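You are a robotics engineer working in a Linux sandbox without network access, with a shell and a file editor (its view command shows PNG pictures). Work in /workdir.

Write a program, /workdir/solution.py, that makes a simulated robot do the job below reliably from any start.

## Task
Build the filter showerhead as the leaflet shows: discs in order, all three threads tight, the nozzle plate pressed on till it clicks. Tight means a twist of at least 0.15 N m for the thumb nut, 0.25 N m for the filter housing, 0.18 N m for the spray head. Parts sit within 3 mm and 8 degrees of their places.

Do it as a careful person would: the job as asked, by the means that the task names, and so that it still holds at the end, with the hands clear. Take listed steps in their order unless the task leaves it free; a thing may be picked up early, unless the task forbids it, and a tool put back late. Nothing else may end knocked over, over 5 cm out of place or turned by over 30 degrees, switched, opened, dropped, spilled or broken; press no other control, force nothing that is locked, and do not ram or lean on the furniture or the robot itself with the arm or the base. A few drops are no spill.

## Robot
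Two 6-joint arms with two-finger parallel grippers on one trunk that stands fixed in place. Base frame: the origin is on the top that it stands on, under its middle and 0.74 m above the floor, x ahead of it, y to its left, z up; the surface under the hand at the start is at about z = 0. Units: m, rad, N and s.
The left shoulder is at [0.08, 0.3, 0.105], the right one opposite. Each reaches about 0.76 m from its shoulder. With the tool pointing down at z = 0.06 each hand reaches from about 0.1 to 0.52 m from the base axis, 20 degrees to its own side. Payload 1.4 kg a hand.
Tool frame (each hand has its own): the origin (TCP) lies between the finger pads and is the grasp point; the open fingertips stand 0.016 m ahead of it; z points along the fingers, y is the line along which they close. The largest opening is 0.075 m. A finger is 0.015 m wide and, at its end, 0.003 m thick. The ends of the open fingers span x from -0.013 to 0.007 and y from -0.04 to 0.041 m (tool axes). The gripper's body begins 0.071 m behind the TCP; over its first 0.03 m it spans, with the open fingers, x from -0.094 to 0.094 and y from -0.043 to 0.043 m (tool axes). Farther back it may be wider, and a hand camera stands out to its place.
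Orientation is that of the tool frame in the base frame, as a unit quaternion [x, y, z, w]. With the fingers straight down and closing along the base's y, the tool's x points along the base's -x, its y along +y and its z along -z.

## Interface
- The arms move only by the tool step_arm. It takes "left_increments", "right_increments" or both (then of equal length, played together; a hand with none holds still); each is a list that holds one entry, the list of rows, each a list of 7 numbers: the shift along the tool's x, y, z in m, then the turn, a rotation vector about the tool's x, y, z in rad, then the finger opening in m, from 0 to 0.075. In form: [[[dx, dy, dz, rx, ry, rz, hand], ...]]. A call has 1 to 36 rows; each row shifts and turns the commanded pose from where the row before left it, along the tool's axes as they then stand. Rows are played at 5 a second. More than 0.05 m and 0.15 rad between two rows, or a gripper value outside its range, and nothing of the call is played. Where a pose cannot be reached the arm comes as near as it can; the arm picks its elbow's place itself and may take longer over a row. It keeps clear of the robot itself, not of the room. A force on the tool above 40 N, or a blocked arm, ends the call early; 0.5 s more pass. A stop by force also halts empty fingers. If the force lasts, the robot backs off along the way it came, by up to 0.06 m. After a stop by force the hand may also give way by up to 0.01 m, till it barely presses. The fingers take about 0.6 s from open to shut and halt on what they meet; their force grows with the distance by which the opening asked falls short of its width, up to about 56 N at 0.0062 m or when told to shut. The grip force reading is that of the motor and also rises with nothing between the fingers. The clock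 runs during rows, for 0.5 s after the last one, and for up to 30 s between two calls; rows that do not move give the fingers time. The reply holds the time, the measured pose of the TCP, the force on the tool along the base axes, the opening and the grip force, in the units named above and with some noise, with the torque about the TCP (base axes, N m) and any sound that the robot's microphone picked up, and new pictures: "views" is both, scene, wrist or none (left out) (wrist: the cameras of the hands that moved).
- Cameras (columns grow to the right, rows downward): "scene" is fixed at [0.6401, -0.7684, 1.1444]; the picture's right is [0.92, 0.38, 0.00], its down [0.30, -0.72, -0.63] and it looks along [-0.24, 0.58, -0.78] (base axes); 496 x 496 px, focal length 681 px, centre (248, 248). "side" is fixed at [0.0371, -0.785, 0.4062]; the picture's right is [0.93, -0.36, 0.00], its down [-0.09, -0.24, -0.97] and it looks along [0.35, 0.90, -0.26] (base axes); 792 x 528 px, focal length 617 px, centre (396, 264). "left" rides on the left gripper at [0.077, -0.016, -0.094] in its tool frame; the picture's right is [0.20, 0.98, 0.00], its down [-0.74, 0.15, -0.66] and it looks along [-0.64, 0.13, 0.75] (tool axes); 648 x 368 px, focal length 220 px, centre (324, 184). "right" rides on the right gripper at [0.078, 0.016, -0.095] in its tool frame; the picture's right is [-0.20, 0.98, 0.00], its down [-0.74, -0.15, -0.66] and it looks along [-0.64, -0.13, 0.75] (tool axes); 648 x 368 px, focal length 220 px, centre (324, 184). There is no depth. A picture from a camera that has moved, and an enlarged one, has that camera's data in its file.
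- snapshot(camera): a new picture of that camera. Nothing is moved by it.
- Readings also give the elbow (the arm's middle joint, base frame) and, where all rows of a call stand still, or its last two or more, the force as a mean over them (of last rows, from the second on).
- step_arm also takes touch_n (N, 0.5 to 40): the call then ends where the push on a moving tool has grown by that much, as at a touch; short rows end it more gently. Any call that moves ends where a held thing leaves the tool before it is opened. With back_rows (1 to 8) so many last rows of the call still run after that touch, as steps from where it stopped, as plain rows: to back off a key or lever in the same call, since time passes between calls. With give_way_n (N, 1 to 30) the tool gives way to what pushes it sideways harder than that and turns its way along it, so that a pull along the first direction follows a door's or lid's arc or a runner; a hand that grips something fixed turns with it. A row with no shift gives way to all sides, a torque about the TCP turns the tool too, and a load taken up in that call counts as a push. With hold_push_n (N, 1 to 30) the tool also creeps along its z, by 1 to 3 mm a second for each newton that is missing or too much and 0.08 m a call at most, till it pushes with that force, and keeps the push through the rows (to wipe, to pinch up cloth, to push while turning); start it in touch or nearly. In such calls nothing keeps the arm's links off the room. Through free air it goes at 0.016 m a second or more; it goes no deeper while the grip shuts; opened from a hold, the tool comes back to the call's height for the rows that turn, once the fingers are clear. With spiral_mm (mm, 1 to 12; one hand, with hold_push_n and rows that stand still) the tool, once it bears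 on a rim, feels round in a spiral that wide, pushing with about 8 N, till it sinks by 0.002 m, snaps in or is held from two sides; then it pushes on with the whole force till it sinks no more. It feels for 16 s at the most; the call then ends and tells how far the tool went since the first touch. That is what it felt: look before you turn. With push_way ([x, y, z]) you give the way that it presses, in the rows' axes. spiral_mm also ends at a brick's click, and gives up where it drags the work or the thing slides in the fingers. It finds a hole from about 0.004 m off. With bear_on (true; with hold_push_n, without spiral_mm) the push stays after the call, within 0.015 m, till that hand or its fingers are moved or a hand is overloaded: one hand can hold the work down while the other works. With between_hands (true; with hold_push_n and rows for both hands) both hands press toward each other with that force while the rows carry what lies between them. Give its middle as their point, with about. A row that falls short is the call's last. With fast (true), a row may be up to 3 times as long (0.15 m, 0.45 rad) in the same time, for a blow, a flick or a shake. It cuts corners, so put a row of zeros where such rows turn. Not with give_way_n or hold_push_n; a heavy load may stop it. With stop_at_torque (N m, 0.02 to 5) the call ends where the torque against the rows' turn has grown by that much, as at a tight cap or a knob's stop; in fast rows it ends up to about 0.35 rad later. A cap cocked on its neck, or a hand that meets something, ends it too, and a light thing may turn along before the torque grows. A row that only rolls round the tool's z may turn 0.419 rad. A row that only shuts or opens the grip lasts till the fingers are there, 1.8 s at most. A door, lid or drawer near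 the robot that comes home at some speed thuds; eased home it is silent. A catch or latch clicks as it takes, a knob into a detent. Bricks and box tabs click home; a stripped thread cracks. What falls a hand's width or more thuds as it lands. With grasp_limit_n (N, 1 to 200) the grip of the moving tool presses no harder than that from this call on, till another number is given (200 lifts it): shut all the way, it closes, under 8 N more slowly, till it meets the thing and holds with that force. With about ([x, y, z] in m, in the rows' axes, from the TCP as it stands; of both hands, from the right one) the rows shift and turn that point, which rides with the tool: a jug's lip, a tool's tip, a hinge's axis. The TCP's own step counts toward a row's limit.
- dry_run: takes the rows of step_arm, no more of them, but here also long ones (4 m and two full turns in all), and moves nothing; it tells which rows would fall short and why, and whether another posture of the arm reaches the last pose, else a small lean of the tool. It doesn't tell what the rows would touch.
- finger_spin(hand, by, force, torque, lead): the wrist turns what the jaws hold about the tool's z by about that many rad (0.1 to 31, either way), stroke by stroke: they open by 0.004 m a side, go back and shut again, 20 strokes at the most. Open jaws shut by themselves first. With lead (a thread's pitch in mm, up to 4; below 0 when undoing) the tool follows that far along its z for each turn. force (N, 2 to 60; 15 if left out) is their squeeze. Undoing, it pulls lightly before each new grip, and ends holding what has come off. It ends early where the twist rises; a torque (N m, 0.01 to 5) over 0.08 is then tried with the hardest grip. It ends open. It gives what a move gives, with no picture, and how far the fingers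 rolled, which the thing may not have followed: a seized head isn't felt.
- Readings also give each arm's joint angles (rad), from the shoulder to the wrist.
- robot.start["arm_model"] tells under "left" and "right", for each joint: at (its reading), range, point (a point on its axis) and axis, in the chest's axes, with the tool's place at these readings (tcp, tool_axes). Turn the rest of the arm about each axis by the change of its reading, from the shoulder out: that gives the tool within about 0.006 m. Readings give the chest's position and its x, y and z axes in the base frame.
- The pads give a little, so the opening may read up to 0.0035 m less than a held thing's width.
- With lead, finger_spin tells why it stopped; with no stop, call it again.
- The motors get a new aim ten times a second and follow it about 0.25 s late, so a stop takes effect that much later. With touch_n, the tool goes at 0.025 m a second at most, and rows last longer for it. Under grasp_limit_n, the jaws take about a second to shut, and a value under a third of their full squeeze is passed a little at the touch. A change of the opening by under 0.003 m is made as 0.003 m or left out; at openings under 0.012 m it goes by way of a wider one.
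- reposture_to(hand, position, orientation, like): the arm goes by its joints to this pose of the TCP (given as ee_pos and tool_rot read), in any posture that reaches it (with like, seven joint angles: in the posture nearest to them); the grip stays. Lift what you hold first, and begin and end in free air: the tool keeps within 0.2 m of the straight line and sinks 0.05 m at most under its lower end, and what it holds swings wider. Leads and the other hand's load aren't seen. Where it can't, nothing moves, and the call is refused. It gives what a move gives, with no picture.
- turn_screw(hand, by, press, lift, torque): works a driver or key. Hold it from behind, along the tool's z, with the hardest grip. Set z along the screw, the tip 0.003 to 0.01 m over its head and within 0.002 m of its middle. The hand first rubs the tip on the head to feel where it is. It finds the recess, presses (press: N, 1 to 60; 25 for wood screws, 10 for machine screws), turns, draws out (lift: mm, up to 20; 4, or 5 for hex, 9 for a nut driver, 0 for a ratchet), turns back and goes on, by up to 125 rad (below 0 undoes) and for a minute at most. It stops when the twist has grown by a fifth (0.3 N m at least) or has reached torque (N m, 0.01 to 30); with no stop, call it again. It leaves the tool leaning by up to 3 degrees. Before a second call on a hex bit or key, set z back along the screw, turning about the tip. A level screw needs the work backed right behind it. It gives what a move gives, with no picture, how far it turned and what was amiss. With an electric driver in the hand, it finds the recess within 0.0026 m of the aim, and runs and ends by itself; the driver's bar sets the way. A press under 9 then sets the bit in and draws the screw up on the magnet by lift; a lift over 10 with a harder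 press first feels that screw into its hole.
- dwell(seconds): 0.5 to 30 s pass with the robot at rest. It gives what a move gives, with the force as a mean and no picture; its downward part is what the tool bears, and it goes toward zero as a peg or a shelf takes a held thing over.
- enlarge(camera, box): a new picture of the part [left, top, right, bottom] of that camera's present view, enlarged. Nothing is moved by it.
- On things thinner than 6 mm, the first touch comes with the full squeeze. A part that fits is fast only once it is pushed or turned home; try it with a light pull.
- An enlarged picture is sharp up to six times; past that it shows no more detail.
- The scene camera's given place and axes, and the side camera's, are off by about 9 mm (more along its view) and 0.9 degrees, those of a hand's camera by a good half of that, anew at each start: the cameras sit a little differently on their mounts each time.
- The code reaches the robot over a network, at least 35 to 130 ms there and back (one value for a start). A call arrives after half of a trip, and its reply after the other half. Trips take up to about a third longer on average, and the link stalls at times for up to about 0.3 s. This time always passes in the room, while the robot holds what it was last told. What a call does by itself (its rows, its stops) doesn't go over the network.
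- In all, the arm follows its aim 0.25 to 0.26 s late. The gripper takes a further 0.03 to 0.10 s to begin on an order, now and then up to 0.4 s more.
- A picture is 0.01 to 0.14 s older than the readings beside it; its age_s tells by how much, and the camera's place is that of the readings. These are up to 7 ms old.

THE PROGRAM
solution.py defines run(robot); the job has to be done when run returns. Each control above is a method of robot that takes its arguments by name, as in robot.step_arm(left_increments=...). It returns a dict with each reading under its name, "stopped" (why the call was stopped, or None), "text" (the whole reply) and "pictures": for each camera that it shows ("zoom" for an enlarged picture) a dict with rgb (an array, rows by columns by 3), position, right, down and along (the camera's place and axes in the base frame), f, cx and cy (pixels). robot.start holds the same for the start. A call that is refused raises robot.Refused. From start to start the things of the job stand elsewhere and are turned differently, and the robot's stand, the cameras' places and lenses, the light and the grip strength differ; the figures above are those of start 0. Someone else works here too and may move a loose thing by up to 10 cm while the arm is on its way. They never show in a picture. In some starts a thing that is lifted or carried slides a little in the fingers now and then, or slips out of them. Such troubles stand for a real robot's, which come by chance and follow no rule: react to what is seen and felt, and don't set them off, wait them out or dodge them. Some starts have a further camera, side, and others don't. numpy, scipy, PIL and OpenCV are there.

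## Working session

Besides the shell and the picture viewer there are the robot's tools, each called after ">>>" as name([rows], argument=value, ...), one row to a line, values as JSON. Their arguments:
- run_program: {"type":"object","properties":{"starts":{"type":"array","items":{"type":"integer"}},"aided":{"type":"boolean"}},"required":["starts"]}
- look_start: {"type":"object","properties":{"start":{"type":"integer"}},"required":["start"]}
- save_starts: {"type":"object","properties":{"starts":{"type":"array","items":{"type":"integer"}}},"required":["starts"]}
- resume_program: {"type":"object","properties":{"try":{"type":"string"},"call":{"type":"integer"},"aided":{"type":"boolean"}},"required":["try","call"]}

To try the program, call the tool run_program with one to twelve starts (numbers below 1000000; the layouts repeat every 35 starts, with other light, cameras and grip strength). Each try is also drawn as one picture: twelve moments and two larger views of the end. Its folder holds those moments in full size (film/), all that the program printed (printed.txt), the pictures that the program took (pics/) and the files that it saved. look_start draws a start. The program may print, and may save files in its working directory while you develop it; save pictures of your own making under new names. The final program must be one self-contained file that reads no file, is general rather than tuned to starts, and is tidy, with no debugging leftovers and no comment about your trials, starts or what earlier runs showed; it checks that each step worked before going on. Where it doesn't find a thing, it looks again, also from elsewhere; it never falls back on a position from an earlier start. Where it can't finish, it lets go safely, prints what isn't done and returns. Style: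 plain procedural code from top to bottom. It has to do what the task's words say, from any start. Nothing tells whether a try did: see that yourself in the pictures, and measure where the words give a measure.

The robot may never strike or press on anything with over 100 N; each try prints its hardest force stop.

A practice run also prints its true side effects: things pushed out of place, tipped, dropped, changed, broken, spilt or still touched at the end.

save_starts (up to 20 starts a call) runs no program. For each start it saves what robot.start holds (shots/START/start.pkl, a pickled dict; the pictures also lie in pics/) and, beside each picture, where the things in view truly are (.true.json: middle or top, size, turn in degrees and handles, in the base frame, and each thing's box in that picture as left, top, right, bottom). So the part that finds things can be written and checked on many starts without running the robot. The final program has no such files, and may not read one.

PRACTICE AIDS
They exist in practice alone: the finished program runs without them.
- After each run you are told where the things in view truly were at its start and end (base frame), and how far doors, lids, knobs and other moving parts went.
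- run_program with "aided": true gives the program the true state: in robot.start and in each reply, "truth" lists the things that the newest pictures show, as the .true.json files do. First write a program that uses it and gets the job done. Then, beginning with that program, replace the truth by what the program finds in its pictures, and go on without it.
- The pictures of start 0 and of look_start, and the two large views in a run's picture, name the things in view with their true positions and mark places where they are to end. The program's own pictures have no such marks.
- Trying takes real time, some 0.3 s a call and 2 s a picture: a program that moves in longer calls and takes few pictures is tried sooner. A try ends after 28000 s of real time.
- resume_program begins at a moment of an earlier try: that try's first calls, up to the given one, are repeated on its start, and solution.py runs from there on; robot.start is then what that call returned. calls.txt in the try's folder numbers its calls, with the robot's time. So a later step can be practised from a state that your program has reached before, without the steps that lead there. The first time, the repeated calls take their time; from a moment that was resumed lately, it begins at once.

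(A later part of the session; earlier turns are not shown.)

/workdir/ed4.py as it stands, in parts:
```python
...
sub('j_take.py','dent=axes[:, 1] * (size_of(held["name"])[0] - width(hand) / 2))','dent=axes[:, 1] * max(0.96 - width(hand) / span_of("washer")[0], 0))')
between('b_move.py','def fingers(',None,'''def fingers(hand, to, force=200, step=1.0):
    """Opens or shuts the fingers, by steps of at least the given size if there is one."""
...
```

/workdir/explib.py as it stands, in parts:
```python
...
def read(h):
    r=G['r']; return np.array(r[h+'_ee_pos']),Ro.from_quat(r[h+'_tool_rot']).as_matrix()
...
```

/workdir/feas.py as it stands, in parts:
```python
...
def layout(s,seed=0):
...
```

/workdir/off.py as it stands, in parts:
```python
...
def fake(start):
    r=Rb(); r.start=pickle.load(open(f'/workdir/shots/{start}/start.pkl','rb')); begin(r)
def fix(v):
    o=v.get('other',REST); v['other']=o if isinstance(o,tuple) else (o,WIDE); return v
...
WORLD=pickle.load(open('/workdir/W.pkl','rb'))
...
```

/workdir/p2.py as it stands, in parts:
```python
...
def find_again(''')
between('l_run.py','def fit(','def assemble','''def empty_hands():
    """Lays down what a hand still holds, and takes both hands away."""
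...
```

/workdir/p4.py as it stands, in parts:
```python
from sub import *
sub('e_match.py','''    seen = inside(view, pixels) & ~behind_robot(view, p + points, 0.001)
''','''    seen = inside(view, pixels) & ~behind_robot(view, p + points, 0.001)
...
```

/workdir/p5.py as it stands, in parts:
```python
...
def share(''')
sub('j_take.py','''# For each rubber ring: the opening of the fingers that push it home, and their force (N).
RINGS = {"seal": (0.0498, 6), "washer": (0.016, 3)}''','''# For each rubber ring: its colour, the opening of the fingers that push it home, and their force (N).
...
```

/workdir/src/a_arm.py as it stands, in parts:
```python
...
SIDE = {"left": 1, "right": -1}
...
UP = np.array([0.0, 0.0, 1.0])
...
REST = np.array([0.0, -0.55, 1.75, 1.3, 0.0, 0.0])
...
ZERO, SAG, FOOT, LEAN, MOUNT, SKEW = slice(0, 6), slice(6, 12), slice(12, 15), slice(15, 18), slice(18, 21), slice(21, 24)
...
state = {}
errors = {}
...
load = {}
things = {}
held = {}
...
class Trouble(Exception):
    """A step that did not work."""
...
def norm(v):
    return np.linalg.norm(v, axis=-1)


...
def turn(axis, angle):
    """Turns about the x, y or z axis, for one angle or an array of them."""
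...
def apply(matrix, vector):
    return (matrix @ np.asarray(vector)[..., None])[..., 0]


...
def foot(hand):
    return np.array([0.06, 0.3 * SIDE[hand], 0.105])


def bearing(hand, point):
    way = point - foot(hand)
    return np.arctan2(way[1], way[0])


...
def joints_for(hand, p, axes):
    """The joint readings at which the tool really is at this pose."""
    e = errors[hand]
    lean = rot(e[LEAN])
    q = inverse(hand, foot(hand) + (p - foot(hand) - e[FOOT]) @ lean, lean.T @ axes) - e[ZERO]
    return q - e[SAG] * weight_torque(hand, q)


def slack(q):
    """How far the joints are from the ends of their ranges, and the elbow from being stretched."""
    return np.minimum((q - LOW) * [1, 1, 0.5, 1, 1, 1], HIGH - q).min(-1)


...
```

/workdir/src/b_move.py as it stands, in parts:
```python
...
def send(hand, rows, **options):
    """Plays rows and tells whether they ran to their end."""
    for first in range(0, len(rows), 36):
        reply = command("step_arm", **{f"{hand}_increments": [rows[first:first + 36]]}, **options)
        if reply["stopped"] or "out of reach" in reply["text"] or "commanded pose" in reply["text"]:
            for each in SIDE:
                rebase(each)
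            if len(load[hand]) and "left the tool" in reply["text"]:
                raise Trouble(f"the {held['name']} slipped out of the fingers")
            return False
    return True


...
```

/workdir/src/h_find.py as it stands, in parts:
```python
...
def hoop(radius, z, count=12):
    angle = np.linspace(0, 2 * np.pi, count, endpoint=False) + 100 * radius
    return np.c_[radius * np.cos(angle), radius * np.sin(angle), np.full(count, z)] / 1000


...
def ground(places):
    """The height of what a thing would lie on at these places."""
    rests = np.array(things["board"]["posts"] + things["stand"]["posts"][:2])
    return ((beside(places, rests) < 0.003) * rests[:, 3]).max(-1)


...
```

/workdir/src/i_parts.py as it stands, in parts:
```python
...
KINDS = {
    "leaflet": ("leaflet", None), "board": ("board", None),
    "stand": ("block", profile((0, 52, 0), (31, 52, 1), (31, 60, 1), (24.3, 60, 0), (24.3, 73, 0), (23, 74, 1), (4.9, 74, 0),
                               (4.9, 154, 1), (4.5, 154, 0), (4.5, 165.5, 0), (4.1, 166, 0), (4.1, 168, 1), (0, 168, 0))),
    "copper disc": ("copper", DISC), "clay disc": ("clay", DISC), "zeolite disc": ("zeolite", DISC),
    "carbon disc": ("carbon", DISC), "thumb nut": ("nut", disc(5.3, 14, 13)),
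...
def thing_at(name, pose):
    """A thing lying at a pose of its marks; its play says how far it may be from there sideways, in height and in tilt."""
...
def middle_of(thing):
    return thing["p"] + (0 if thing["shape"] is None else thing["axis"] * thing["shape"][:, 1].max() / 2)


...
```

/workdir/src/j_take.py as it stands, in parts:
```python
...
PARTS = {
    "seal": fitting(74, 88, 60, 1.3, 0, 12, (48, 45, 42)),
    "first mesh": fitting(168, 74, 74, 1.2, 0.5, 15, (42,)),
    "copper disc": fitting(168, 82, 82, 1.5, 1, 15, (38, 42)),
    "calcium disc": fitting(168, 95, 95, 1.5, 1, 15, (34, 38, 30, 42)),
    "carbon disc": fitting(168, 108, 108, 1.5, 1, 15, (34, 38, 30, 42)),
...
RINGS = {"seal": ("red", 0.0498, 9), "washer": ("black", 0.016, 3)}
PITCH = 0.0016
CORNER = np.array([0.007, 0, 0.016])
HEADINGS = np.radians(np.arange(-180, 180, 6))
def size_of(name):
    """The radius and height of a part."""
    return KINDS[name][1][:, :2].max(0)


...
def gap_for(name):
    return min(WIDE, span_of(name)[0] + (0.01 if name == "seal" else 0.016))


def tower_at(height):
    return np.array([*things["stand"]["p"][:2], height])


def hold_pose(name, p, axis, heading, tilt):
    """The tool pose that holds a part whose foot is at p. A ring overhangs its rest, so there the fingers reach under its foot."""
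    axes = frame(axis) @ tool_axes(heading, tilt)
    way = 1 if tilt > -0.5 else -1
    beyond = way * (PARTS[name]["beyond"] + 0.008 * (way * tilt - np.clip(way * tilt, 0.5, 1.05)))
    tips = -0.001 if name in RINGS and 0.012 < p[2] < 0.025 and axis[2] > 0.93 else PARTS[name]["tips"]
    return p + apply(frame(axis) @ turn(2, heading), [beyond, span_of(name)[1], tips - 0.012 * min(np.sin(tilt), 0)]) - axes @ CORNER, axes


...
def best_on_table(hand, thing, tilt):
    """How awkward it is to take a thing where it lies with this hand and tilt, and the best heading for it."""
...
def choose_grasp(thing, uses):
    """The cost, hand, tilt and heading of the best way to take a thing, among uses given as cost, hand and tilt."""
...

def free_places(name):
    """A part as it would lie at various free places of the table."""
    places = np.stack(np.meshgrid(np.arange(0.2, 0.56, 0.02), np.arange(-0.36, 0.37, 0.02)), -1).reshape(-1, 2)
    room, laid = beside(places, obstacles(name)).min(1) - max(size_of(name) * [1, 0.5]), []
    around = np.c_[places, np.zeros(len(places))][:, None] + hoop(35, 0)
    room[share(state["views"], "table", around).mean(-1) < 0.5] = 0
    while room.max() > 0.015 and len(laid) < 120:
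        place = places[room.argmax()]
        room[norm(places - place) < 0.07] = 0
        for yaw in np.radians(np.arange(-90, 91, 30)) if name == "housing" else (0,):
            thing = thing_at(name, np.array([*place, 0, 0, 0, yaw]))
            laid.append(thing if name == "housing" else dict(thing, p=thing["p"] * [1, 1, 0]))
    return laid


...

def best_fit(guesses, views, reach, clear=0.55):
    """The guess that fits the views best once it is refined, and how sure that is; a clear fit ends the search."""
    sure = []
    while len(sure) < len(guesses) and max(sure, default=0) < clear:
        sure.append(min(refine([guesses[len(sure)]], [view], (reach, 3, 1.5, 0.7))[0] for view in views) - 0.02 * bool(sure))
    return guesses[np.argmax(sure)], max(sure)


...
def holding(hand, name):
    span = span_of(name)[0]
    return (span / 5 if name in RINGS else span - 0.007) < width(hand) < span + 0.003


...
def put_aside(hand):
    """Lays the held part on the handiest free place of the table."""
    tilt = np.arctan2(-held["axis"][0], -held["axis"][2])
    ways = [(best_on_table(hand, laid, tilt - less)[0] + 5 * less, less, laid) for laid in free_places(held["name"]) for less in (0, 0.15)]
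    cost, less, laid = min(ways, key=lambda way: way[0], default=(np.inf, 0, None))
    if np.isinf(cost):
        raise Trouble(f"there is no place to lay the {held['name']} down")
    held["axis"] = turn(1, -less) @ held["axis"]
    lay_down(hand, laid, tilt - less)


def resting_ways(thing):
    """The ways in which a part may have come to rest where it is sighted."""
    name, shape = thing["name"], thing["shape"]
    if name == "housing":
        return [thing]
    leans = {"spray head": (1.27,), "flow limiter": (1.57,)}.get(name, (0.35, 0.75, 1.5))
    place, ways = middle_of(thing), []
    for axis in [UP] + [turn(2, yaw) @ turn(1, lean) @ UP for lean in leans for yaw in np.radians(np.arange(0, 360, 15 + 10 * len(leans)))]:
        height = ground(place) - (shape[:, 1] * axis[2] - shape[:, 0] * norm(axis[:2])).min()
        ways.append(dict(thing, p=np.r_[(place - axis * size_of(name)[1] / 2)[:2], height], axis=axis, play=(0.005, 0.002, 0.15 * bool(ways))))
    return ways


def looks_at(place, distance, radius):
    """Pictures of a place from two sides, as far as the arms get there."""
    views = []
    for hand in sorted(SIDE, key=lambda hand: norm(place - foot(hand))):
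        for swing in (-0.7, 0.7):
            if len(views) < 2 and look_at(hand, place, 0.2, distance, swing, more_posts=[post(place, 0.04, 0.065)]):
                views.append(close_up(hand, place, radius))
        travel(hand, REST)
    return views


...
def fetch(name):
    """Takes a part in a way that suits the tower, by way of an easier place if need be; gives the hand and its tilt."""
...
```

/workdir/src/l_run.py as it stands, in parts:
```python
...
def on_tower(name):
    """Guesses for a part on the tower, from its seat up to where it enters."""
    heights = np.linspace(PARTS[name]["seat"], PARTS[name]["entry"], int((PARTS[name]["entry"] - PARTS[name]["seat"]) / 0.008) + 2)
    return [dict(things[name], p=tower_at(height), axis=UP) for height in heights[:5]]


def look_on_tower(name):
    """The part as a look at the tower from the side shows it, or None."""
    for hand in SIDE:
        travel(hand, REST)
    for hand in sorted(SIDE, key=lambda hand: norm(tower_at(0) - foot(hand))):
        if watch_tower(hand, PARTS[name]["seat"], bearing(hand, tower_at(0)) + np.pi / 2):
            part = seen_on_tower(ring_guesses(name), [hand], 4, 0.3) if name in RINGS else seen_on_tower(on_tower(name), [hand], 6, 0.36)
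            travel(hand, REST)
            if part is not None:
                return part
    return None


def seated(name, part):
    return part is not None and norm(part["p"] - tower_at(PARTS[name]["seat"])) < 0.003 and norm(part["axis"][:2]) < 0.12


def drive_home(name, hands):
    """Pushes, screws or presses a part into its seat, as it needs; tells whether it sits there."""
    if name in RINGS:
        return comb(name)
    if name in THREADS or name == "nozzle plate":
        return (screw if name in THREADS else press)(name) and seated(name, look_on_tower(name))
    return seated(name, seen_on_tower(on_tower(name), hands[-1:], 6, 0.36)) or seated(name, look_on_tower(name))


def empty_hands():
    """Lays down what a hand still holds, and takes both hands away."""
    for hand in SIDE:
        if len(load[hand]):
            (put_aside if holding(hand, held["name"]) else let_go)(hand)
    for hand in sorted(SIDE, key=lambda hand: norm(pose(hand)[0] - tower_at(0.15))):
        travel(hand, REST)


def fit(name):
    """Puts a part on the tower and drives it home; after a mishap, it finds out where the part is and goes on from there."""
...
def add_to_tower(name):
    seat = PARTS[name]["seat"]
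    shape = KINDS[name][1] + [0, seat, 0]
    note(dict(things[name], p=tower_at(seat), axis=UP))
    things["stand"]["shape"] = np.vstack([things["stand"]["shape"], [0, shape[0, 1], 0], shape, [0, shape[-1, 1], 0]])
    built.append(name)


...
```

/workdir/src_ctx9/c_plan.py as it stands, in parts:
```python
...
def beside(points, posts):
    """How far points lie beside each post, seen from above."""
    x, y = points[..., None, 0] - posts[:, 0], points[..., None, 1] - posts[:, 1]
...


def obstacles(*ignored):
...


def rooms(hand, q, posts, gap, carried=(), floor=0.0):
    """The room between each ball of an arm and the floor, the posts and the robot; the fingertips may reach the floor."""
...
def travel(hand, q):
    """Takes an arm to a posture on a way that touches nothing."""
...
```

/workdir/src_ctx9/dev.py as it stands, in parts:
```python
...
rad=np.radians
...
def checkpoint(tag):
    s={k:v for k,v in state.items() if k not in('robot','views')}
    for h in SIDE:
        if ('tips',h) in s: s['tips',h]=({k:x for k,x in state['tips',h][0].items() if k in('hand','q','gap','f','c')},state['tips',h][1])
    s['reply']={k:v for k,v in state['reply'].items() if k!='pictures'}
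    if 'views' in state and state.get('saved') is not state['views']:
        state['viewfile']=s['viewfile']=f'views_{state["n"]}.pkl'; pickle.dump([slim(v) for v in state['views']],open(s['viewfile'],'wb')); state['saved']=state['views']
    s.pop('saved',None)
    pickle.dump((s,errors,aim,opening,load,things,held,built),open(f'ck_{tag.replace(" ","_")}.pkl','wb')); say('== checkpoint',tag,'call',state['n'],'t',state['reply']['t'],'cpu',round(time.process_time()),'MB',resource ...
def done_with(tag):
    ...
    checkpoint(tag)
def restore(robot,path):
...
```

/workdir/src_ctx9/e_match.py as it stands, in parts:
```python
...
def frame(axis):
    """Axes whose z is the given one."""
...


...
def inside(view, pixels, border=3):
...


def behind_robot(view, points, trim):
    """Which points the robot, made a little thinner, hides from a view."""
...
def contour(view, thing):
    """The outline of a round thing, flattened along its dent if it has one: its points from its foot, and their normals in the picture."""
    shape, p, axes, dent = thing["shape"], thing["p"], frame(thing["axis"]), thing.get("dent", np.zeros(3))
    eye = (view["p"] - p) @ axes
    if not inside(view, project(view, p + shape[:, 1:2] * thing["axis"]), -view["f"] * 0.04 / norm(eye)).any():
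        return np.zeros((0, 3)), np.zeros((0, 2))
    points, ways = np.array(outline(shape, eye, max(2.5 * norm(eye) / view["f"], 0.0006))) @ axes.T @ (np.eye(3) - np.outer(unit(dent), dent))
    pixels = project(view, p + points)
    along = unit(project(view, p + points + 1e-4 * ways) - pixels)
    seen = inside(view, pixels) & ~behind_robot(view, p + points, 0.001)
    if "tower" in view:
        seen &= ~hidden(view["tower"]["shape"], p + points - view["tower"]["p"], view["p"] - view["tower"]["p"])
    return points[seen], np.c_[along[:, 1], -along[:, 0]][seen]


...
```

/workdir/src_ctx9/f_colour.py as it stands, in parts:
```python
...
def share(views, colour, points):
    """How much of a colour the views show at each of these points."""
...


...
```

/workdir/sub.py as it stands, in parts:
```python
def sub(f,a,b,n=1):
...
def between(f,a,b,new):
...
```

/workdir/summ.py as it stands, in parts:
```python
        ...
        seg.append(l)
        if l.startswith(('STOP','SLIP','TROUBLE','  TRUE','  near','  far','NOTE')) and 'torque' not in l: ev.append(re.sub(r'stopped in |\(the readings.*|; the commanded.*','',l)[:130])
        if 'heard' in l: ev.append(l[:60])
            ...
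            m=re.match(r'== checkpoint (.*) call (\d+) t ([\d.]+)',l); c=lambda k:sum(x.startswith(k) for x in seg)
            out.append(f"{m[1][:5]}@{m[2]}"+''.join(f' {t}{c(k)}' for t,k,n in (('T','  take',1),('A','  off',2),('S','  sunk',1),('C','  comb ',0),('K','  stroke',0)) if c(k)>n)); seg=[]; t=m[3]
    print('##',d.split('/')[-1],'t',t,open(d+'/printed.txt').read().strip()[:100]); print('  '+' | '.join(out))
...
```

```bash
cd /workdir; cat > ed.py <<'E'
from sub import *
sub('j_take.py','PITCH = 0.0016\n','''# How far the axis of a long part is from upright when it lies on its side.
LYING = {"housing": np.pi / 2, "flow limiter": np.pi / 2, "spray head": 1.27}
PITCH = 0.0016
''')
between('j_take.py','def free_places(','def best_fit(','''def resting(name, place, lean, yaw):
    """A part with its middle over a place, leaning toward a yaw."""
    thing, axis = thing_at(name, np.zeros(6)), turn(2, yaw) @ turn(1, lean) @ UP
    height = ground(place) - (thing["shape"][:, :2] @ [-np.sin(lean), np.cos(lean)]).min()
    thing.update(p=np.r_[place[:2] - axis[:2] * size_of(name)[1] / 2, height], axis=axis)
    return dict(thing, play=(0.005, 0.002, thing["play"][2] or 0.15 * (lean > 0)))


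def free_places(name, lean):
    """A part as it would lie at various free places of the table."""
    places = np.stack(np.meshgrid(np.arange(0.2, 0.56, 0.02), np.arange(-0.36, 0.37, 0.02)), -1).reshape(-1, 2)
    room, laid = beside(places, obstacles(name)).min(1) - max(size_of(name) * [1, 0.5]), []
    around = np.c_[places, np.zeros(len(places))][:, None] + hoop(35, 0)
    room[share(state["views"], "table", around).mean(-1) < 0.5] = 0
    while room.max() > 0.015 and len(laid) < 120:
        place = places[room.argmax()]
        room[norm(places - place) < 0.07] = 0
        laid += [resting(name, place, lean, yaw) for yaw in np.radians(np.arange(-90, 91, 30) if lean else [0])]
    return laid


def choose_shift(thing, uses):
    """The cost, hand, tilt and heading of the best way to move a thing to an easier place, and the thing as it will lie there."""
    lean = LYING.get(thing["name"], 0) * (thing["axis"][2] < 0.7)
    tilts = np.radians(np.r_[70:131:10, -110:-49:10] if lean else np.r_[-20:41:10, 44, 47, 50])
    picks = sorted((*best_on_table(hand, thing, tilt), hand, tilt) for hand in SIDE for tilt in tilts)[:4]
    best = np.inf, None, None, None, None
    for laid in free_places(thing["name"], lean):
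        cost, hand, tilt, _ = choose_grasp(laid, [(cost, hand, tilt) for cost, _, hand, tilt in picks])
        if cost < best[0]:
            cost += choose_grasp(laid, [use for use in uses if use[0] + cost < best[0]])[0]
        if cost < best[0]:
            best = cost, hand, tilt, best_on_table(hand, thing, tilt)[1], laid
    return best


''')
sub('j_take.py','''    ways = [(best_on_table(hand, laid, tilt - less)[0] + 5 * less, less, laid) for laid in free_places(held["name"]) for less in (0, 0.15)]''',
'''    places = free_places(held["name"], LYING.get(held["name"], 0) * (abs(tilt) > 1.1 or held["name"] == "housing"))
    ways = [(best_on_table(hand, laid, tilt - less)[0] + 5 * less, less, laid) for laid in places for less in (0, 0.15)]''')
between('j_take.py','def resting_ways(','def looks_at(','''def resting_ways(thing):
    """The ways in which a part may have come to rest where it is sighted."""
    name, place = thing["name"], middle_of(thing)
    leans = [LYING[name]] if name in LYING else [0.35, 0.75, 1.5]
    toppled = [resting(name, place, lean, yaw) for lean in leans for yaw in np.radians(np.arange(0, 360, 10 + 10 * len(leans)))]
    return [thing] if name == "housing" else [resting(name, place, 0, 0)] + toppled


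''')
sub('b_move.py','''                raise Trouble(f"the {held['name']} slipped''','''                held["gone"] = True
                raise Trouble(f"the {held['name']} slipped''')
sub('l_run.py','put_aside if holding(hand, held["name"]) else','put_aside if holding(hand, held["name"]) and "gone" not in held else')
E
python3 ed.py && sh mk.sh && python3 feas.py 2 3 11 17 && cat > t_abs.py <<'E'
from off import *
# false support of the NEXT part in the view of the seated check
for d in ['054_start4','052_start0','054_start2']:
    L=open(f'runs/{d}/log.txt').read().split('\n'); names=list(PARTS); out=[]
    for i,l in enumerate(L):
        if l.startswith('== checkpoint') and L[i-1].startswith('  tower'):
            n=l[14:l.index(' call')]
            if n not in names[:-1]: continue
            fake(0); restore(None,f'{d}/ck_{n.replace(" ","_")}.pkl')
            v=fix(pickle.load(open(f'runs/{d}/views/{int(L[i-1].split()[1]):04d}_tower.pkl','rb'))); v['tower']=things['stand']
            nx=names[names.index(n)+1]
            if nx in RINGS: continue
            g,s=best_fit([dict(g,play=(0.003,0.003,0.1)) for g in on_tower(nx)],[v],6)
            out.append(f"{nx[:5]} {s:.2f}{'!' if seated(nx,g) else ''}")
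    print(d,' | '.join(out))
E
python3 t_abs.py
```

```text
3 [0.43 0.13]  coppe:inf/inf!!! housi:inf/0.2t120 3
11 [0.41 0.05]  housi:inf/0.5t-70 3
17 [ 0.41 -0.05]  housi:inf/0.6t-60 3
054_start4 coppe 0.42! | calci 0.34! | carbo 0.35! | clay  0.34 | zeoli 0.32! | secon 0.39! | thumb 0.20 | housi 0.23 | flow  0.00! | nozzl 0.00!
052_start0 coppe 0.44! | calci 0.40! | carbo 0.29! | clay  0.33! | zeoli 0.39 | secon 0.43! | thumb 0.31 | housi 0.27 | flow  0.00! | nozzl 0.00!
054_start2 coppe 0.32 | calci 0.30! | carbo 0.26! | clay  0.31 | zeoli 0.29! | secon 0.33! | thumb 0.24! | housi 0.29 | flow  0.00!
```

```bash
cd /workdir; cat > ed.py <<'E'
from sub import *
sub('e_match.py','''    seen = inside(view, pixels) & ~behind_robot(view, p + points, 0.001)
''','''    seen = inside(view, pixels) & ~behind_robot(view, p + points, 0.001) & (points @ thing["axis"] > thing.get("from", -1))
''')
sub('l_run.py','''    """Guesses for a part on the tower, from its seat up to where it enters."""''','''    """Guesses for a part on the tower, from its seat upward; its foot is left out, as the part below shows the same rim."""''')
sub('l_run.py','[dict(things[name], p=tower_at(height), axis=UP) for height in heights[:5]]','[{**things[name], "p": tower_at(height), "axis": UP, "from": 0.002} for height in heights[:5]]')
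E
python3 ed.py; cat > t_abs.py <<'E'
from off import *
for d in ['054_start4','052_start0','054_start2','054_start6']:
    L=open(f'runs/{d}/log.txt').read().split('\n'); names=list(PARTS); out=[]
    for i,l in enumerate(L):
        if l.startswith('== checkpoint') and L[i-1].startswith('  tower'):
            n=l[14:l.index(' call')]
            if n not in names: continue
            fake(0); restore(None,f'{d}/ck_{n.replace(" ","_")}.pkl')
            v=fix(pickle.load(open(f'runs/{d}/views/{int(L[i-1].split()[1]):04d}_tower.pkl','rb')))
            k=len(KINDS[n][1])+2
            v['tower']=dict(things['stand'],shape=things['stand']['shape'][:-k])
            g,s=best_fit([dict(g,play=(0.003,0.003,0.1)) for g in on_tower(n)],[v],6); o=f"{n[:4]} {s:.2f}{'' if seated(n,g) else '?'}"
            v['tower']=things['stand']
            nx=(names+['seal'])[names.index(n)+1]
            if nx not in RINGS:
                g,s=best_fit([dict(g,play=(0.003,0.003,0.1)) for g in on_tower(nx)],[v],6); o+=f" (next {s:.2f}{'!' if seated(nx,g) else ''})"
            out.append(o)
    print(d,' | '.join(out))
E
python3 t_abs.py; for s in 0 1 3 4 5; do python3 feas.py $s 3; done
```

```text
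054_start4 firs 0.63 (next 0.25) | copp 0.89 (next 0.20) | calc 0.88 (next 0.23) | carb 0.85 (next 0.25) | clay 0.86 (next 0.27) | zeol 0.86 (next 0.86) | seco 0.79 (next 0.21) | thum 0.64 (next 0.23) | hous 0.59 (next 0.00!) | flow 0.77 | spra 0.57 (next 0.00!) | nozz 0.69
052_start0 firs 0.76 (next 0.33) | copp 0.83 (next 0.20) | calc 0.82 (next 0.23) | carb 0.82 (next 0.25) | clay 0.84 (next 0.34) | zeol 0.84 (next 0.36!) | seco 0.84 (next 0.23) | thum 0.68 (next 0.27) | hous 0.58 (next 0.00!) | flow 0.77 | spra 0.62 (next 0.00!) | nozz 0.62
054_start2 firs 0.61 (next 0.30) | copp 0.80 (next 0.22) | calc 0.73 (next 0.26) | carb 0.82 (next 0.25) | clay 0.64 (next 0.31) | zeol 0.59 (next 0.42) | seco 0.61 (next 0.20!) | thum 0.61 (next 0.29) | hous 0.63 (next 0.00!)
054_start6 firs 0.67 (next 0.20) | copp 0.74 (next 0.18) | calc 0.76 (next 0.05!) | carb 0.63 (next 0.16) | clay 0.79 (next 0.32) | zeol 0.52 (next 0.25) | seco 0.60 (next 0.25) | thum 0.59 (next 0.32) | hous 0.60 (next 0.00!) | flow 0.70
3 [0.43 0.13]  coppe:inf/2.5t50 housi:inf/0.2t120 4
3 [0.43 0.13]  coppe:inf/1.7t50 housi:inf/0.2t120 4
3 [0.43 0.13]  coppe:inf/2.5t50 housi:inf/0.2t120 4
3 [0.43 0.13]  coppe:inf/0.6t47 housi:inf/0.1t130 4
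3 [0.43 0.13]  coppe:inf/inf!!! housi:inf/0.2t110 3
```

```bash
cd /workdir; cat why.py; cat > t.py <<'E'
from feas import *
for seed in (0,2,5):
    layout(3,seed); n='copper disc'; th=things[n]
    print(seed,th['p'],[ (h,norm((th['p']-foot(h))[:2]).round(3)) for h in SIDE], errors['left'][:6].round(3), errors['left'][FOOT].round(3))
    for tilt in (40,44,47,50,53,56):
        h='left'; hd=bearing(h,th['p']); p,ax=hold_pose(n,th['p'],UP,np.array([hd]),rad(tilt)); q=joints_for(h,p,ax)
        room,tips=rooms(h,q,obstacles(n),gap_for(n))
        print('  ',tilt,q[0].round(2),slack(q).round(3),room[0][~tips].min().round(4),room[0][~tips].argmin(),len(room[0][~tips]))
D=[]
for s in range(35):
    for t in WORLD[s]:
        if t['name'] in('leaflet',) or 'tape' in t['name']: continue
        c=np.array(t['centre']); D.append((min(norm((c-foot(h))[:2]) for h in SIDE).round(3),s,t['name'][:12]))
print(sorted(D)[::-1][:10])
E
python3 t.py
```

```text
from feas import *
def why(n,tilts):
    t=things[n]
    for hand in SIDE:
        if norm((t['p']-foot(hand))[:2])>0.75: continue
        print('  ',hand,'dist',round(norm((middle_of(t)-foot(hand))[:2]),3),'bearing',round(np.degrees(bearing(hand,middle_of(t)))))
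        for tilt in tilts:
            p,axes=hold_pose(n,t['p'],t['axis'],HEADINGS,rad(tilt)); out=[]
            for k in range(len(HEADINGS)):
                if abs(axes[k,2,1])>0.4 or axes[k,2,2]>0.2: continue
                q=joints_for(hand,ways_up(hand,p[k])[1],np.broadcast_to(axes[k],(4,3,3))); S=np.minimum((q-LOW)*[1,1,.5,1,1,1],HIGH-q)
                room,tips=rooms(hand,q,obstacles(n),gap_for(n)); r=room[:,~tips]
                out.append((min(S.min()/0.25,r.min()/0.02,room[:,tips].min()/0.008+0.2),f"h{np.degrees(HEADINGS[k]):.0f} slack {S.min():.2f} j{S.min(0).argmin()}@{S.min(1).argmin()} q={q[S.min(1).argmin(),S.min(0).argmin()]:.2f} room {r.min()*1000:.0f} b{np.flatnonzero(~tips)[r.min(0).argmin()]} tips {room[:,tips].min()*1000:.0f}"))
            if out and max(out)[0]>-1.2: print('     ',tilt,max(out)[1])
def upto(s,n,seed=1):
    layout(s,seed)
    for m in PARTS:
        if m==n: break
        if m in things: note(dict(things[m],p=tower_at(PARTS[m]['seat']),axis=UP))
    t=things[n]; print(s,n,middle_of(t).round(2),round(np.degrees(t['yaw'])),'uses',[(round(u,1),h[0],round(np.degrees(x))) for u,h,x in sorted(uses_at_tower(n)) if u<9])
if __name__=='__main__':
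  np.set_printoptions(legacy='1.25')
  for s in (11,13,17,28,31): upto(s,'housing'); why('housing',range(70,141,10))
  upto(31,'flow limiter'); why('flow limiter',range(-20,50,10))
  upto(3,'copper disc'); why('copper disc',(30,40,44,47,50))
0 [0.74  0.249 0.   ] [('left', np.float64(0.682)), ('right', np.float64(0.874))] [0. 0. 0. 0. 0. 0.] [0.    0.    0.002]
   40 [-0.07  1.34  0.23  0.85  0.   -0.  ] [-0.095] 0.0203 47 48
   44 [-0.07  1.35  0.23  0.77  0.   -0.  ] [-0.095] 0.0146 47 48
   47 [-0.07  1.36  0.23  0.71  0.   -0.  ] [-0.095] 0.01 47 48
   50 [-0.07  1.21  0.57  0.47  0.   -0.  ] [0.074] 0.0035 47 48
   53 [-0.07  1.12  0.78  0.3   0.   -0.  ] [0.179] -0.004 47 48
   56 [-0.07  1.06  0.92  0.15  0.   -0.  ] [0.251] -0.0115 47 48
2 [0.74  0.249 0.   ] [('left', np.float64(0.682)), ('right', np.float64(0.874))] [-0.004  0.005  0.03  -0.035  0.02   0.005] [0.002 0.027 0.007]
   40 [-0.11  1.35  0.2   0.88 -0.04 -0.04] [-0.112] 0.0206 47 48
   44 [-0.11  1.36  0.2   0.8  -0.05 -0.04] [-0.112] 0.0148 47 48
   47 [-0.11  1.37  0.19  0.73 -0.05 -0.04] [-0.113] 0.01 47 48
   50 [-0.12  1.21  0.53  0.5  -0.05 -0.04] [0.056] 0.0035 47 48
   53 [-0.12  1.13  0.74  0.32 -0.05 -0.04] [0.16] -0.004 47 48
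   56 [-0.12  1.07  0.89  0.18 -0.06 -0.04] [0.233] -0.0116 47 48
5 [0.74  0.249 0.   ] [('left', np.float64(0.682)), ('right', np.float64(0.874))] [-0.    -0.006  0.018  0.02   0.031  0.022] [-0.004  0.006 -0.005]
   40 [-0.08  1.33  0.21  0.84 -0.03 -0.03] [-0.103] 0.0156 47 48
   44 [-0.08  1.34  0.21  0.76 -0.04 -0.03] [-0.103] 0.0131 47 48
   47 [-0.08  1.35  0.21  0.7  -0.04 -0.03] [-0.104] 0.0086 47 48
   50 [-0.08  1.29  0.36  0.56 -0.04 -0.03] [-0.03] 0.0035 47 48
   53 [-0.08  1.15  0.67  0.33 -0.04 -0.03] [0.125] -0.004 47 48
   56 [-0.08  1.08  0.84  0.18 -0.04 -0.03] [0.208] -0.0115 47 48
[(np.float64(0.682), 3, 'copper filte'), (np.float64(0.619), 25, 'copper filte'), (np.float64(0.61), 20, 'nozzle plate'), (np.float64(0.602), 8, 'mesh screen'), (np.float64(0.596), 3, 'thumb nut'), (np.float64(0.592), 34, 'mesh screen'), (np.float64(0.592), 21, 'nozzle plate'), (np.float64(0.589), 6, 'mesh screen'), (np.float64(0.583), 3, 'mesh screen'), (np.float64(0.581), 26, 'copper filte')]
```

```bash
cd /workdir; cat > ed.py <<'E'
from sub import *
sub('j_take.py','''    return p + apply(frame(axis) @ turn(2, heading), [beyond''','''    if axis[2] > 0.99:
        tips = max(tips, min(0.022 + 0.078 * np.sin(tilt) - 0.121 * np.cos(tilt) - p[2], 0.6 * size_of(name)[1]))
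    return p + apply(frame(axis) @ turn(2, heading), [beyond''')
sub('j_take.py','''    """The tool pose that holds a part whose foot is at p. A ring overhangs its rest, so there the fingers reach under its foot."""''',
'''    """The tool pose that holds a part whose foot is at p.

    A ring overhangs its rest, so there the fingers reach under it; they grip higher where the camera would meet the table."""''')
sub('j_take.py','44, 47, 50])','44, 47, 50, 52])')
sub('l_run.py','[hand], 6, 0.36)','[hand], 6, 0.43)')
sub('l_run.py','6, 0.36))','6, 0.43))')
sub('l_run.py','            if part is not None:\n','            if part is not None and part["p"][2] > PARTS[name]["seat"] - 0.003:\n')
E
python3 ed.py; for s in 0 2 5 6 7; do python3 feas.py $s 3; done
cat > e53.py <<'E'
def assemble():
    cu=things['copper disc']
    for name in ['copper disc']*int(norm((cu['p']-foot('left'))[:2])>0.65)+['housing','flow limiter','washer']:
        if name=='copper disc':
            hand,tilt=fetch(name); put_aside(hand); travel(hand,REST); continue
        fit(name); add_to_tower(name); done_with(name)
E
sh mk.sh e53.py
```

```text
3 [0.43 0.13]  coppe:inf/1.5t52 housi:inf/0.2t120 4
3 [0.43 0.13]  coppe:inf/1.6t52 housi:inf/0.2t120 4
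3 [0.43 0.13]  coppe:inf/2.3t52 housi:inf/0.2t110 4
3 [0.43 0.13]  coppe:inf/1.5t52 housi:inf/0.2t110 4
3 [0.43 0.13]  coppe:inf/1.6t52 housi:inf/0.2t120 4
```

>>> run_program(starts=[3,11,17,7,31], aided=true)

```text
start 3: the program ran to its end; ended at 838 s after 466 calls; force stops 0; side effects: none; picture: runs/069_start3/film.png
truly, at the start (base frame, m): housing seal middle [0.265, 0.067, 0.02], turned -135.0 degrees; mesh screen middle [0.555, 0.459, 0.004], turned -16.0 degrees; copper filter disc middle [0.74, 0.249, 0.007], turned -42.0 degrees; calcium filter disc middle [0.394, 0.397, 0.007], turned -140.0 degrees; carbon filter disc middle [0.605, 0.135, 0.007], turned -70.0 degrees; clay filter disc middle [0.524, 0.27, 0.007], turned -133.0 degrees; zeolite filter disc middle [0.3, 0.194, 0.007], turned 58.0 degrees; mesh screen middle [0.641, 0.248, 0.004], turned -117.0 degrees; flow limiter middle [0.267, -0.111, 0.01], turned 127.0 degrees; rubber washer middle [0.217, 0.02, 0.019], turned -132.0 degrees; thumb nut middle [0.652, 0.366, 0.007], turned 66.0 degrees; filter housing middle [0.161, -0.137, 0.029], turned -101.0 degrees; spray head middle [0.409, 0.28, 0.031], turned -140.0 degrees; nozzle plate middle [0.335, -0.009, 0.007], turned 178.0 degrees; masking tape middle [0.262, -0.488, 0.013], turned -140.0 degrees
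truly, at the end (base frame, m): housing seal middle [0.265, 0.067, 0.02], turned -135.0 degrees; mesh screen middle [0.555, 0.459, 0.004], turned -16.0 degrees; copper filter disc middle [0.253, 0.34, 0.007], turned 35.0 degrees; calcium filter disc middle [0.394, 0.397, 0.007], turned -140.0 degrees; carbon filter disc middle [0.605, 0.135, 0.007], turned -70.0 degrees; clay filter disc middle [0.524, 0.27, 0.007], turned -133.0 degrees; zeolite filter disc middle [0.3, 0.194, 0.007], turned 58.0 degrees; mesh screen middle [0.641, 0.248, 0.004], turned -117.0 degrees; flow limiter middle [0.431, 0.134, 0.195], turned 175.0 degrees; rubber washer middle [0.431, 0.134, 0.199], turned -166.0 degrees; thumb nut middle [0.652, 0.366, 0.007], turned 66.0 degrees; filter housing middle [0.431, 0.134, 0.131], turned -165.0 degrees; spray head middle [0.409, 0.28, 0.031], turned -140.0 degrees; nozzle plate middle [0.335, -0.009, 0.007], turned 178.0 degrees; masking tape middle [0.262, -0.488, 0.013], turned -140.0 degrees
A mishap: the housing slipped out of the fingers.

start 11: the program ran to its end; ended at 963 s after 500 calls; force stops 0; side effects: none; picture: runs/069_start11/film.png
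truly, at the start (base frame, m): housing seal middle [0.34, -0.115, 0.02], turned -90.0 degrees; mesh screen middle [0.289, 0.281, 0.004], turned 131.0 degrees; copper filter disc middle [0.5, 0.112, 0.007], turned -95.0 degrees; calcium filter disc middle [0.483, -0.094, 0.007], turned -154.0 degrees; carbon filter disc middle [0.385, 0.418, 0.007], turned -93.0 degrees; clay filter disc middle [0.518, 0.376, 0.007], turned 21.0 degrees; zeolite filter disc middle [0.342, 0.193, 0.007], turned -12.0 degrees; mesh screen middle [0.233, 0.074, 0.004], turned -66.0 degrees; flow limiter middle [0.423, -0.103, 0.01], turned 35.0 degrees; rubber washer middle [0.34, -0.18, 0.02], turned -90.0 degrees; thumb nut middle [0.503, 0.222, 0.007], turned 62.0 degrees; filter housing middle [0.35, -0.356, 0.029], turned -175.0 degrees; spray head middle [0.522, 0.003, 0.031], turned 173.0 degrees; nozzle plate middle [0.532, -0.344, 0.007], turned -102.0 degrees; leaflet middle [0.707, 0.242, 0.133], turned -92.0 degrees; masking tape middle [0.73, -0.51, 0.013], turned -95.0 degrees
truly, at the end (base frame, m): housing seal middle [0.34, -0.115, 0.02], turned -90.0 degrees; mesh screen middle [0.289, 0.281, 0.004], turned 131.0 degrees; copper filter disc middle [0.5, 0.112, 0.007], turned -95.0 degrees; calcium filter disc middle [0.483, -0.094, 0.007], turned -154.0 degrees; carbon filter disc middle [0.385, 0.418, 0.007], turned -93.0 degrees; clay filter disc middle [0.518, 0.376, 0.007], turned 21.0 degrees; zeolite filter disc middle [0.342, 0.193, 0.007], turned -12.0 degrees; mesh screen middle [0.233, 0.074, 0.004], turned -66.0 degrees; flow limiter middle [0.41, 0.05, 0.195], turned 45.0 degrees; rubber washer middle [0.333, -0.206, 0.011], turned 37.0 degrees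; thumb nut middle [0.503, 0.222, 0.007], turned 62.0 degrees; filter housing middle [0.41, 0.05, 0.131], turned -128.0 degrees; spray head middle [0.522, 0.003, 0.031], turned 173.0 degrees; nozzle plate middle [0.532, -0.344, 0.007], turned -102.0 degrees
A mishap: the left arm was stopped on its way.
Stopped: the washer is nowhere to be seen. Not done: seal, first mesh, copper disc, calcium disc, carbon disc, clay disc, zeolite disc, second mesh, thumb nut, washer, spray head, nozzle plate.

start 17: the program ran to its end; ended at 684 s after 388 calls; force stops 0; side effects: none; picture: runs/069_start17/film.png
truly, at the start (base frame, m): housing seal middle [0.34, -0.215, 0.02], turned -90.0 degrees; mesh screen middle [0.511, 0.171, 0.004], turned 130.0 degrees; copper filter disc middle [0.511, 0.045, 0.007], turned -20.0 degrees; calcium filter disc middle [0.263, 0.111, 0.007], turned 51.0 degrees; carbon filter disc middle [0.513, -0.033, 0.007], turned 51.0 degrees; clay filter disc middle [0.391, 0.17, 0.007], turned -76.0 degrees; zeolite filter disc middle [0.458, 0.268, 0.007], turned -1.0 degrees; mesh screen middle [0.211, 0.324, 0.004], turned -85.0 degrees; flow limiter middle [0.459, -0.363, 0.01], turned -134.0 degrees; rubber washer middle [0.352, -0.28, 0.016], turned -95.0 degrees; thumb nut middle [0.416, 0.059, 0.007], turned -62.0 degrees; filter housing middle [0.551, -0.188, 0.029], turned 170.0 degrees; spray head middle [0.273, -0.013, 0.031], turned -75.0 degrees; nozzle plate middle [0.223, -0.393, 0.007], turned 36.0 degrees; leaflet middle [0.713, 0.202, 0.133], turned -89.0 degrees
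truly, at the end (base frame, m): housing seal middle [0.34, -0.215, 0.02], turned -90.0 degrees; mesh screen middle [0.511, 0.171, 0.004], turned 130.0 degrees; copper filter disc middle [0.511, 0.045, 0.007], turned -20.0 degrees; calcium filter disc middle [0.263, 0.111, 0.007], turned 51.0 degrees; carbon filter disc middle [0.513, -0.033, 0.007], turned 51.0 degrees; clay filter disc middle [0.391, 0.17, 0.007], turned -76.0 degrees; zeolite filter disc middle [0.458, 0.268, 0.007], turned -1.0 degrees; mesh screen middle [0.211, 0.324, 0.004], turned -85.0 degrees; flow limiter middle [0.41, -0.05, 0.195], turned -89.0 degrees; rubber washer middle [0.41, -0.05, 0.199], turned -53.0 degrees; thumb nut middle [0.416, 0.059, 0.007], turned -62.0 degrees; filter housing middle [0.41, -0.05, 0.131], turned -132.0 degrees; spray head middle [0.273, -0.013, 0.031], turned -75.0 degrees; nozzle plate middle [0.223, -0.393, 0.007], turned 36.0 degrees
A mishap: the housing slipped out of the fingers.

start 7: the program ran to its end; ended at 883 s after 475 calls; force stops 0; side effects: none; picture: runs/069_start7/film.png
truly, at the start (base frame, m): housing seal middle [0.29, -0.165, 0.02], turned -90.0 degrees; mesh screen middle [0.215, 0.116, 0.004], turned 172.0 degrees; copper filter disc middle [0.394, 0.29, 0.007], turned -133.0 degrees; calcium filter disc middle [0.272, 0.276, 0.007], turned 45.0 degrees; carbon filter disc middle [0.494, 0.024, 0.007], turned 119.0 degrees; clay filter disc middle [0.34, 0.419, 0.007], turned 132.0 degrees; zeolite filter disc middle [0.263, -0.074, 0.007], turned -92.0 degrees; mesh screen middle [0.497, 0.189, 0.004], turned 32.0 degrees; flow limiter middle [0.224, -0.001, 0.01], turned 31.0 degrees; rubber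 washer middle [0.29, -0.23, 0.02], turned -90.0 degrees; filter housing middle [0.465, -0.185, 0.029], turned 103.0 degrees; spray head middle [0.384, 0.094, 0.031], turned 178.0 degrees; nozzle plate middle [0.502, -0.38, 0.007], turned -119.0 degrees; leaflet middle [0.66, 0.247, 0.133], turned -91.0 degrees; masking tape middle [0.68, -0.56, 0.013], turned -95.0 degrees
truly, at the end (base frame, m): housing seal middle [0.29, -0.165, 0.02], turned -90.0 degrees; mesh screen middle [0.215, 0.116, 0.004], turned 172.0 degrees; copper filter disc middle [0.394, 0.29, 0.007], turned -133.0 degrees; calcium filter disc middle [0.272, 0.276, 0.007], turned 45.0 degrees; carbon filter disc middle [0.494, 0.024, 0.007], turned 119.0 degrees; clay filter disc middle [0.34, 0.419, 0.007], turned 132.0 degrees; zeolite filter disc middle [0.263, -0.074, 0.007], turned -92.0 degrees; mesh screen middle [0.497, 0.189, 0.004], turned 32.0 degrees; flow limiter middle [0.36, 0.0, 0.195], turned 44.0 degrees; rubber washer middle [0.252, -0.201, 0.011], turned -173.0 degrees; thumb nut middle [0.284, 0.092, 0.007], turned -58.0 degrees; filter housing middle [0.36, 0.0, 0.131], turned 7.0 degrees; spray head middle [0.384, 0.094, 0.031], turned 178.0 degrees; nozzle plate middle [0.502, -0.38, 0.007], turned -119.0 degrees; leaflet middle [0.66, 0.247, 0.133], turned -91.0 degrees
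A mishap: the housing slipped out of the fingers.
Stopped: the washer is nowhere to be seen. Not done: seal, first mesh, copper disc, calcium disc, carbon disc, clay disc, zeolite disc, second mesh, thumb nut, washer, spray head, nozzle plate.

start 31: the program ran to its end; ended at 797 s after 406 calls; force stops 0; side effects: none; picture: runs/069_start31/film.png
truly, at the start (base frame, m): housing seal middle [0.29, -0.165, 0.02], turned -90.0 degrees; mesh screen middle [0.396, 0.35, 0.004], turned -49.0 degrees; copper filter disc middle [0.203, 0.17, 0.007], turned 139.0 degrees; calcium filter disc middle [0.426, 0.138, 0.007], turned -113.0 degrees; carbon filter disc middle [0.197, 0.347, 0.007], turned 3.0 degrees; clay filter disc middle [0.222, 0.28, 0.007], turned 78.0 degrees; zeolite filter disc middle [0.353, 0.249, 0.007], turned -178.0 degrees; mesh screen middle [0.2, -0.069, 0.004], turned -135.0 degrees; flow limiter middle [0.433, 0.024, 0.01], turned -132.0 degrees; rubber washer middle [0.29, -0.23, 0.02], turned -90.0 degrees; thumb nut middle [0.498, 0.18, 0.007], turned -79.0 degrees; filter housing middle [0.368, -0.422, 0.029], turned -179.0 degrees; spray head middle [0.182, 0.036, 0.031], turned 136.0 degrees; nozzle plate middle [0.523, -0.308, 0.007], turned 33.0 degrees; leaflet middle [0.644, 0.277, 0.133], turned -90.0 degrees; masking tape middle [0.68, -0.56, 0.013], turned -95.0 degrees
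truly, at the end (base frame, m): housing seal middle [0.29, -0.165, 0.02], turned -90.0 degrees; mesh screen middle [0.396, 0.35, 0.004], turned -49.0 degrees; copper filter disc middle [0.203, 0.17, 0.007], turned 139.0 degrees; calcium filter disc middle [0.426, 0.138, 0.007], turned -113.0 degrees; carbon filter disc middle [0.197, 0.347, 0.007], turned 3.0 degrees; clay filter disc middle [0.222, 0.28, 0.007], turned 78.0 degrees; zeolite filter disc middle [0.353, 0.249, 0.007], turned -178.0 degrees; mesh screen middle [0.2, -0.069, 0.004], turned -135.0 degrees; flow limiter middle [0.36, -0.001, 0.195], turned -83.0 degrees; rubber washer middle [0.647, -0.5, 0.01], turned 131.0 degrees; thumb nut middle [0.498, 0.18, 0.007], turned -79.0 degrees; filter housing middle [0.36, 0.0, 0.131], turned -148.0 degrees; spray head middle [0.182, 0.036, 0.031], turned 136.0 degrees; nozzle plate middle [0.523, -0.308, 0.007], turned 33.0 degrees; leaflet middle [0.644, 0.277, 0.133], turned -90.0 degrees
Stopped: the washer is nowhere to be seen. Not done: seal, first mesh, copper disc, calcium disc, carbon disc, clay disc, zeolite disc, second mesh, thumb nut, washer, spray head, nozzle plate.
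```

```bash
cd /workdir; sed -i "s/'  comb '/'  combed'/; s/'  near','  far'/'  sighted','  found'/" summ.py; python3 summ.py 069 | cut -c1-150; grep -h "^firm" runs/069*/log.txt
```

```text
## 069_start3 t 835.2 A mishap: the housing slipped out of the fingers.
  surve@56 | housi@347 T5 A3 K12 | flow @403 A3 | washe@465 C1
     STOP 132 row 7 (left hand): the held thing left the tool
     TROUBLE the housing slipped out of the fingers
       TRUE housing [ 176 -132   29] tilt 90 yaw -40.0 size [0.058, 0.058, 0.131]
       sighted None 1.16 [ 161. -129.   29.]
       found 0.45 [ 161. -130.   31.] [-0.65 -0.76  0.01]
## 069_start7 t 883.3 A mishap: the housing slipped out of the fingers.
Stopped: the washer is nowhere to be seen. Not don
  surve@56 | housi@296 T4 A4 K11 | flow @342 | stopp@475 T2
     STOP 101 row 22 (right hand): the held thing left the tool
       TEXT 101 heard: thud
     TROUBLE the housing slipped out of the fingers
       TRUE housing [ 410 -199   29] tilt 90 yaw 124.0 size [0.058, 0.058, 0.131]
       sighted None 1.18 [ 420. -197.   27.]
       found 0.44 [ 420. -197.   30.] [-0.82 -0.57  0.01]
       sighted None 0.83 [57. -6. -0.]
       found 0.25 [ 56. -10.   7.] [-0.6   0.09  0.8 ]
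       sighted None 0.74 [52. -6. -2.]
       found 0.28 [ 57. -11.   6.] [-0.58  0.2   0.79]
       sighted None 0.74 [361.  56.   3.]
       found 0.29 [353.  63.  28.] [0.04 0.   1.  ]
       sighted 0 0.88 [-44. 311.   8.]
       sighted 0 0.83 [  13. -400.    3.]
       found 0.1 [  22. -389.    5.] [0.29 0.26 0.92]
       sighted 0 0.76 [ -29. -324.    4.]
       sighted 0.15 0.88 [   2. -389.    9.]
       found 0.07 [ -14. -392.    4.] [-0.03  0.    1.  ]
       sighted 0.15 0.84 [-43. 318.   4.]
       sighted 0.15 0.71 [  30. -359.    6.]
## 069_start11 t 962.6 A mishap: the left arm was stopped on its way.
Stopped: the washer is nowhere to be seen. Not done: 
  surve@56 | housi@249 T2 K11 | flow @303 | stopp@500 T2
       sighted None 0.88 [387.  60.  -5.]
       found 0.2 [387.  60.  33.] [ 0.23 -0.12  0.97]
       sighted None 0.8 [53.  7. -4.]
       found 0.23 [48.  7.  8.] [-0.64  0.25  0.73]
       sighted None 0.67 [ 50. -15.  -0.]
       found 0.22 [ 56. -24.   6.] [-0.59  0.19  0.79]
       sighted 0 0.9 [-15. 323.  -1.]
       sighted 0 0.77 [ 22. 393.  10.]
       sighted 0 0.75 [-58. 311.  -3.]
     TROUBLE the left arm was stopped on its way
       TRUE washer [ 333 -206   11] tilt 180 yaw 37.0 size [0.021, 0.02, 0.005]
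       sighted None 0.85 [ 44.  -4. -12.]
       found 0.25 [ 57. -17.   4.] [-0.59  0.14  0.79]
       sighted None 0.78 [ 50. -11.  -1.]
       found 0.22 [ 62. -24.   4.] [-0.61  0.23  0.76]
       sighted None 0.74 [386.  77.  -7.]
       found 0.26 [387.  64.  41.] [ 0.61 -0.06  0.79]
       sighted 0 0.93 [ -9. 326.   6.]
       sighted 0 0.87 [  6. 402.   1.]
       found 0.03 [ 25. 393.   1.] [ 0.1  -0.05  0.99]
       sighted 0 0.85 [ -29. -339.    7.]
       sighted 0.15 0.95 [-20. 312.   5.]
       sighted 0.15 0.86 [ -5. 388.  -6.]
       sighted 0.15 0.82 [  16. -365.   10.]
## 069_start17 t 680.5 A mishap: the housing slipped out of the fingers.
  surve@57 | housi@260 T2 A3 K11 | flow @307 S2 | washe@387 C1
     STOP 74 row 5 (right hand): the held thing left the tool
     TROUBLE the housing slipped out of the fingers
       TRUE housing [ 204 -195   28] tilt 90 yaw 179.0 size [0.058, 0.058, 0.131]
       sighted None 0.85 [ 215. -195.   28.]
       found 0.42 [ 220. -195.   30.] [-0.02 -1.    0.02]
## 069_start31 t 796.5 Stopped: the washer is nowhere to be seen. Not done: seal, first mesh, copper disc, calcium disc, ca
  surve@56 | housi@235 T2 K11 | flow @283 | stopp@406 T2
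       TEXT 299 heard: thud
       sighted None 1.07 [350. -49.  -4.]
       found 0.21 [357. -31.  45.] [ 0.59 -0.45  0.67]
       sighted None 0.79 [394. -55.   1.]
       found 0.39 [393. -56.   3.] [0.01 0.54 0.84]
       sighted None 0.73 [422.  15.  -4.]
       found 0.23 [409.  14.  11.] [-0.97 -0.2   0.1 ]
       sighted 0 0.91 [-14. 327.   5.]
       sighted 0 0.89 [-32. 346.   3.]
       sighted 0 0.85 [  1. 405.   4.]
       sighted 0.15 0.94 [-40. 329.   4.]
       sighted 0.15 0.89 [-19. 312.   2.]
       sighted 0.15 0.79 [ 15. 385.  11.]
firm [0.56 0.6  0.69 0.69 0.62 0.73 0.62 0.62 0.73 0.49 0.73 0.59]
firm [0.56 0.58 0.68 0.6  0.42 0.56 0.65 0.54 0.58 0.61 0.65 0.52]
firm [0.55 0.64 0.58 0.57 0.5  0.5  0.59 0.59 0.48 0.52 0.63 0.52]
firm [0.6  0.71 0.68 0.67 0.65 0.67 0.63 0.65 0.71 0.67 0.58 0.48]
firm [0.54 0.58 0.54 0.6  0.5  0.6  0.67 0.48 0.56 0.5  0.51 0.56]
```

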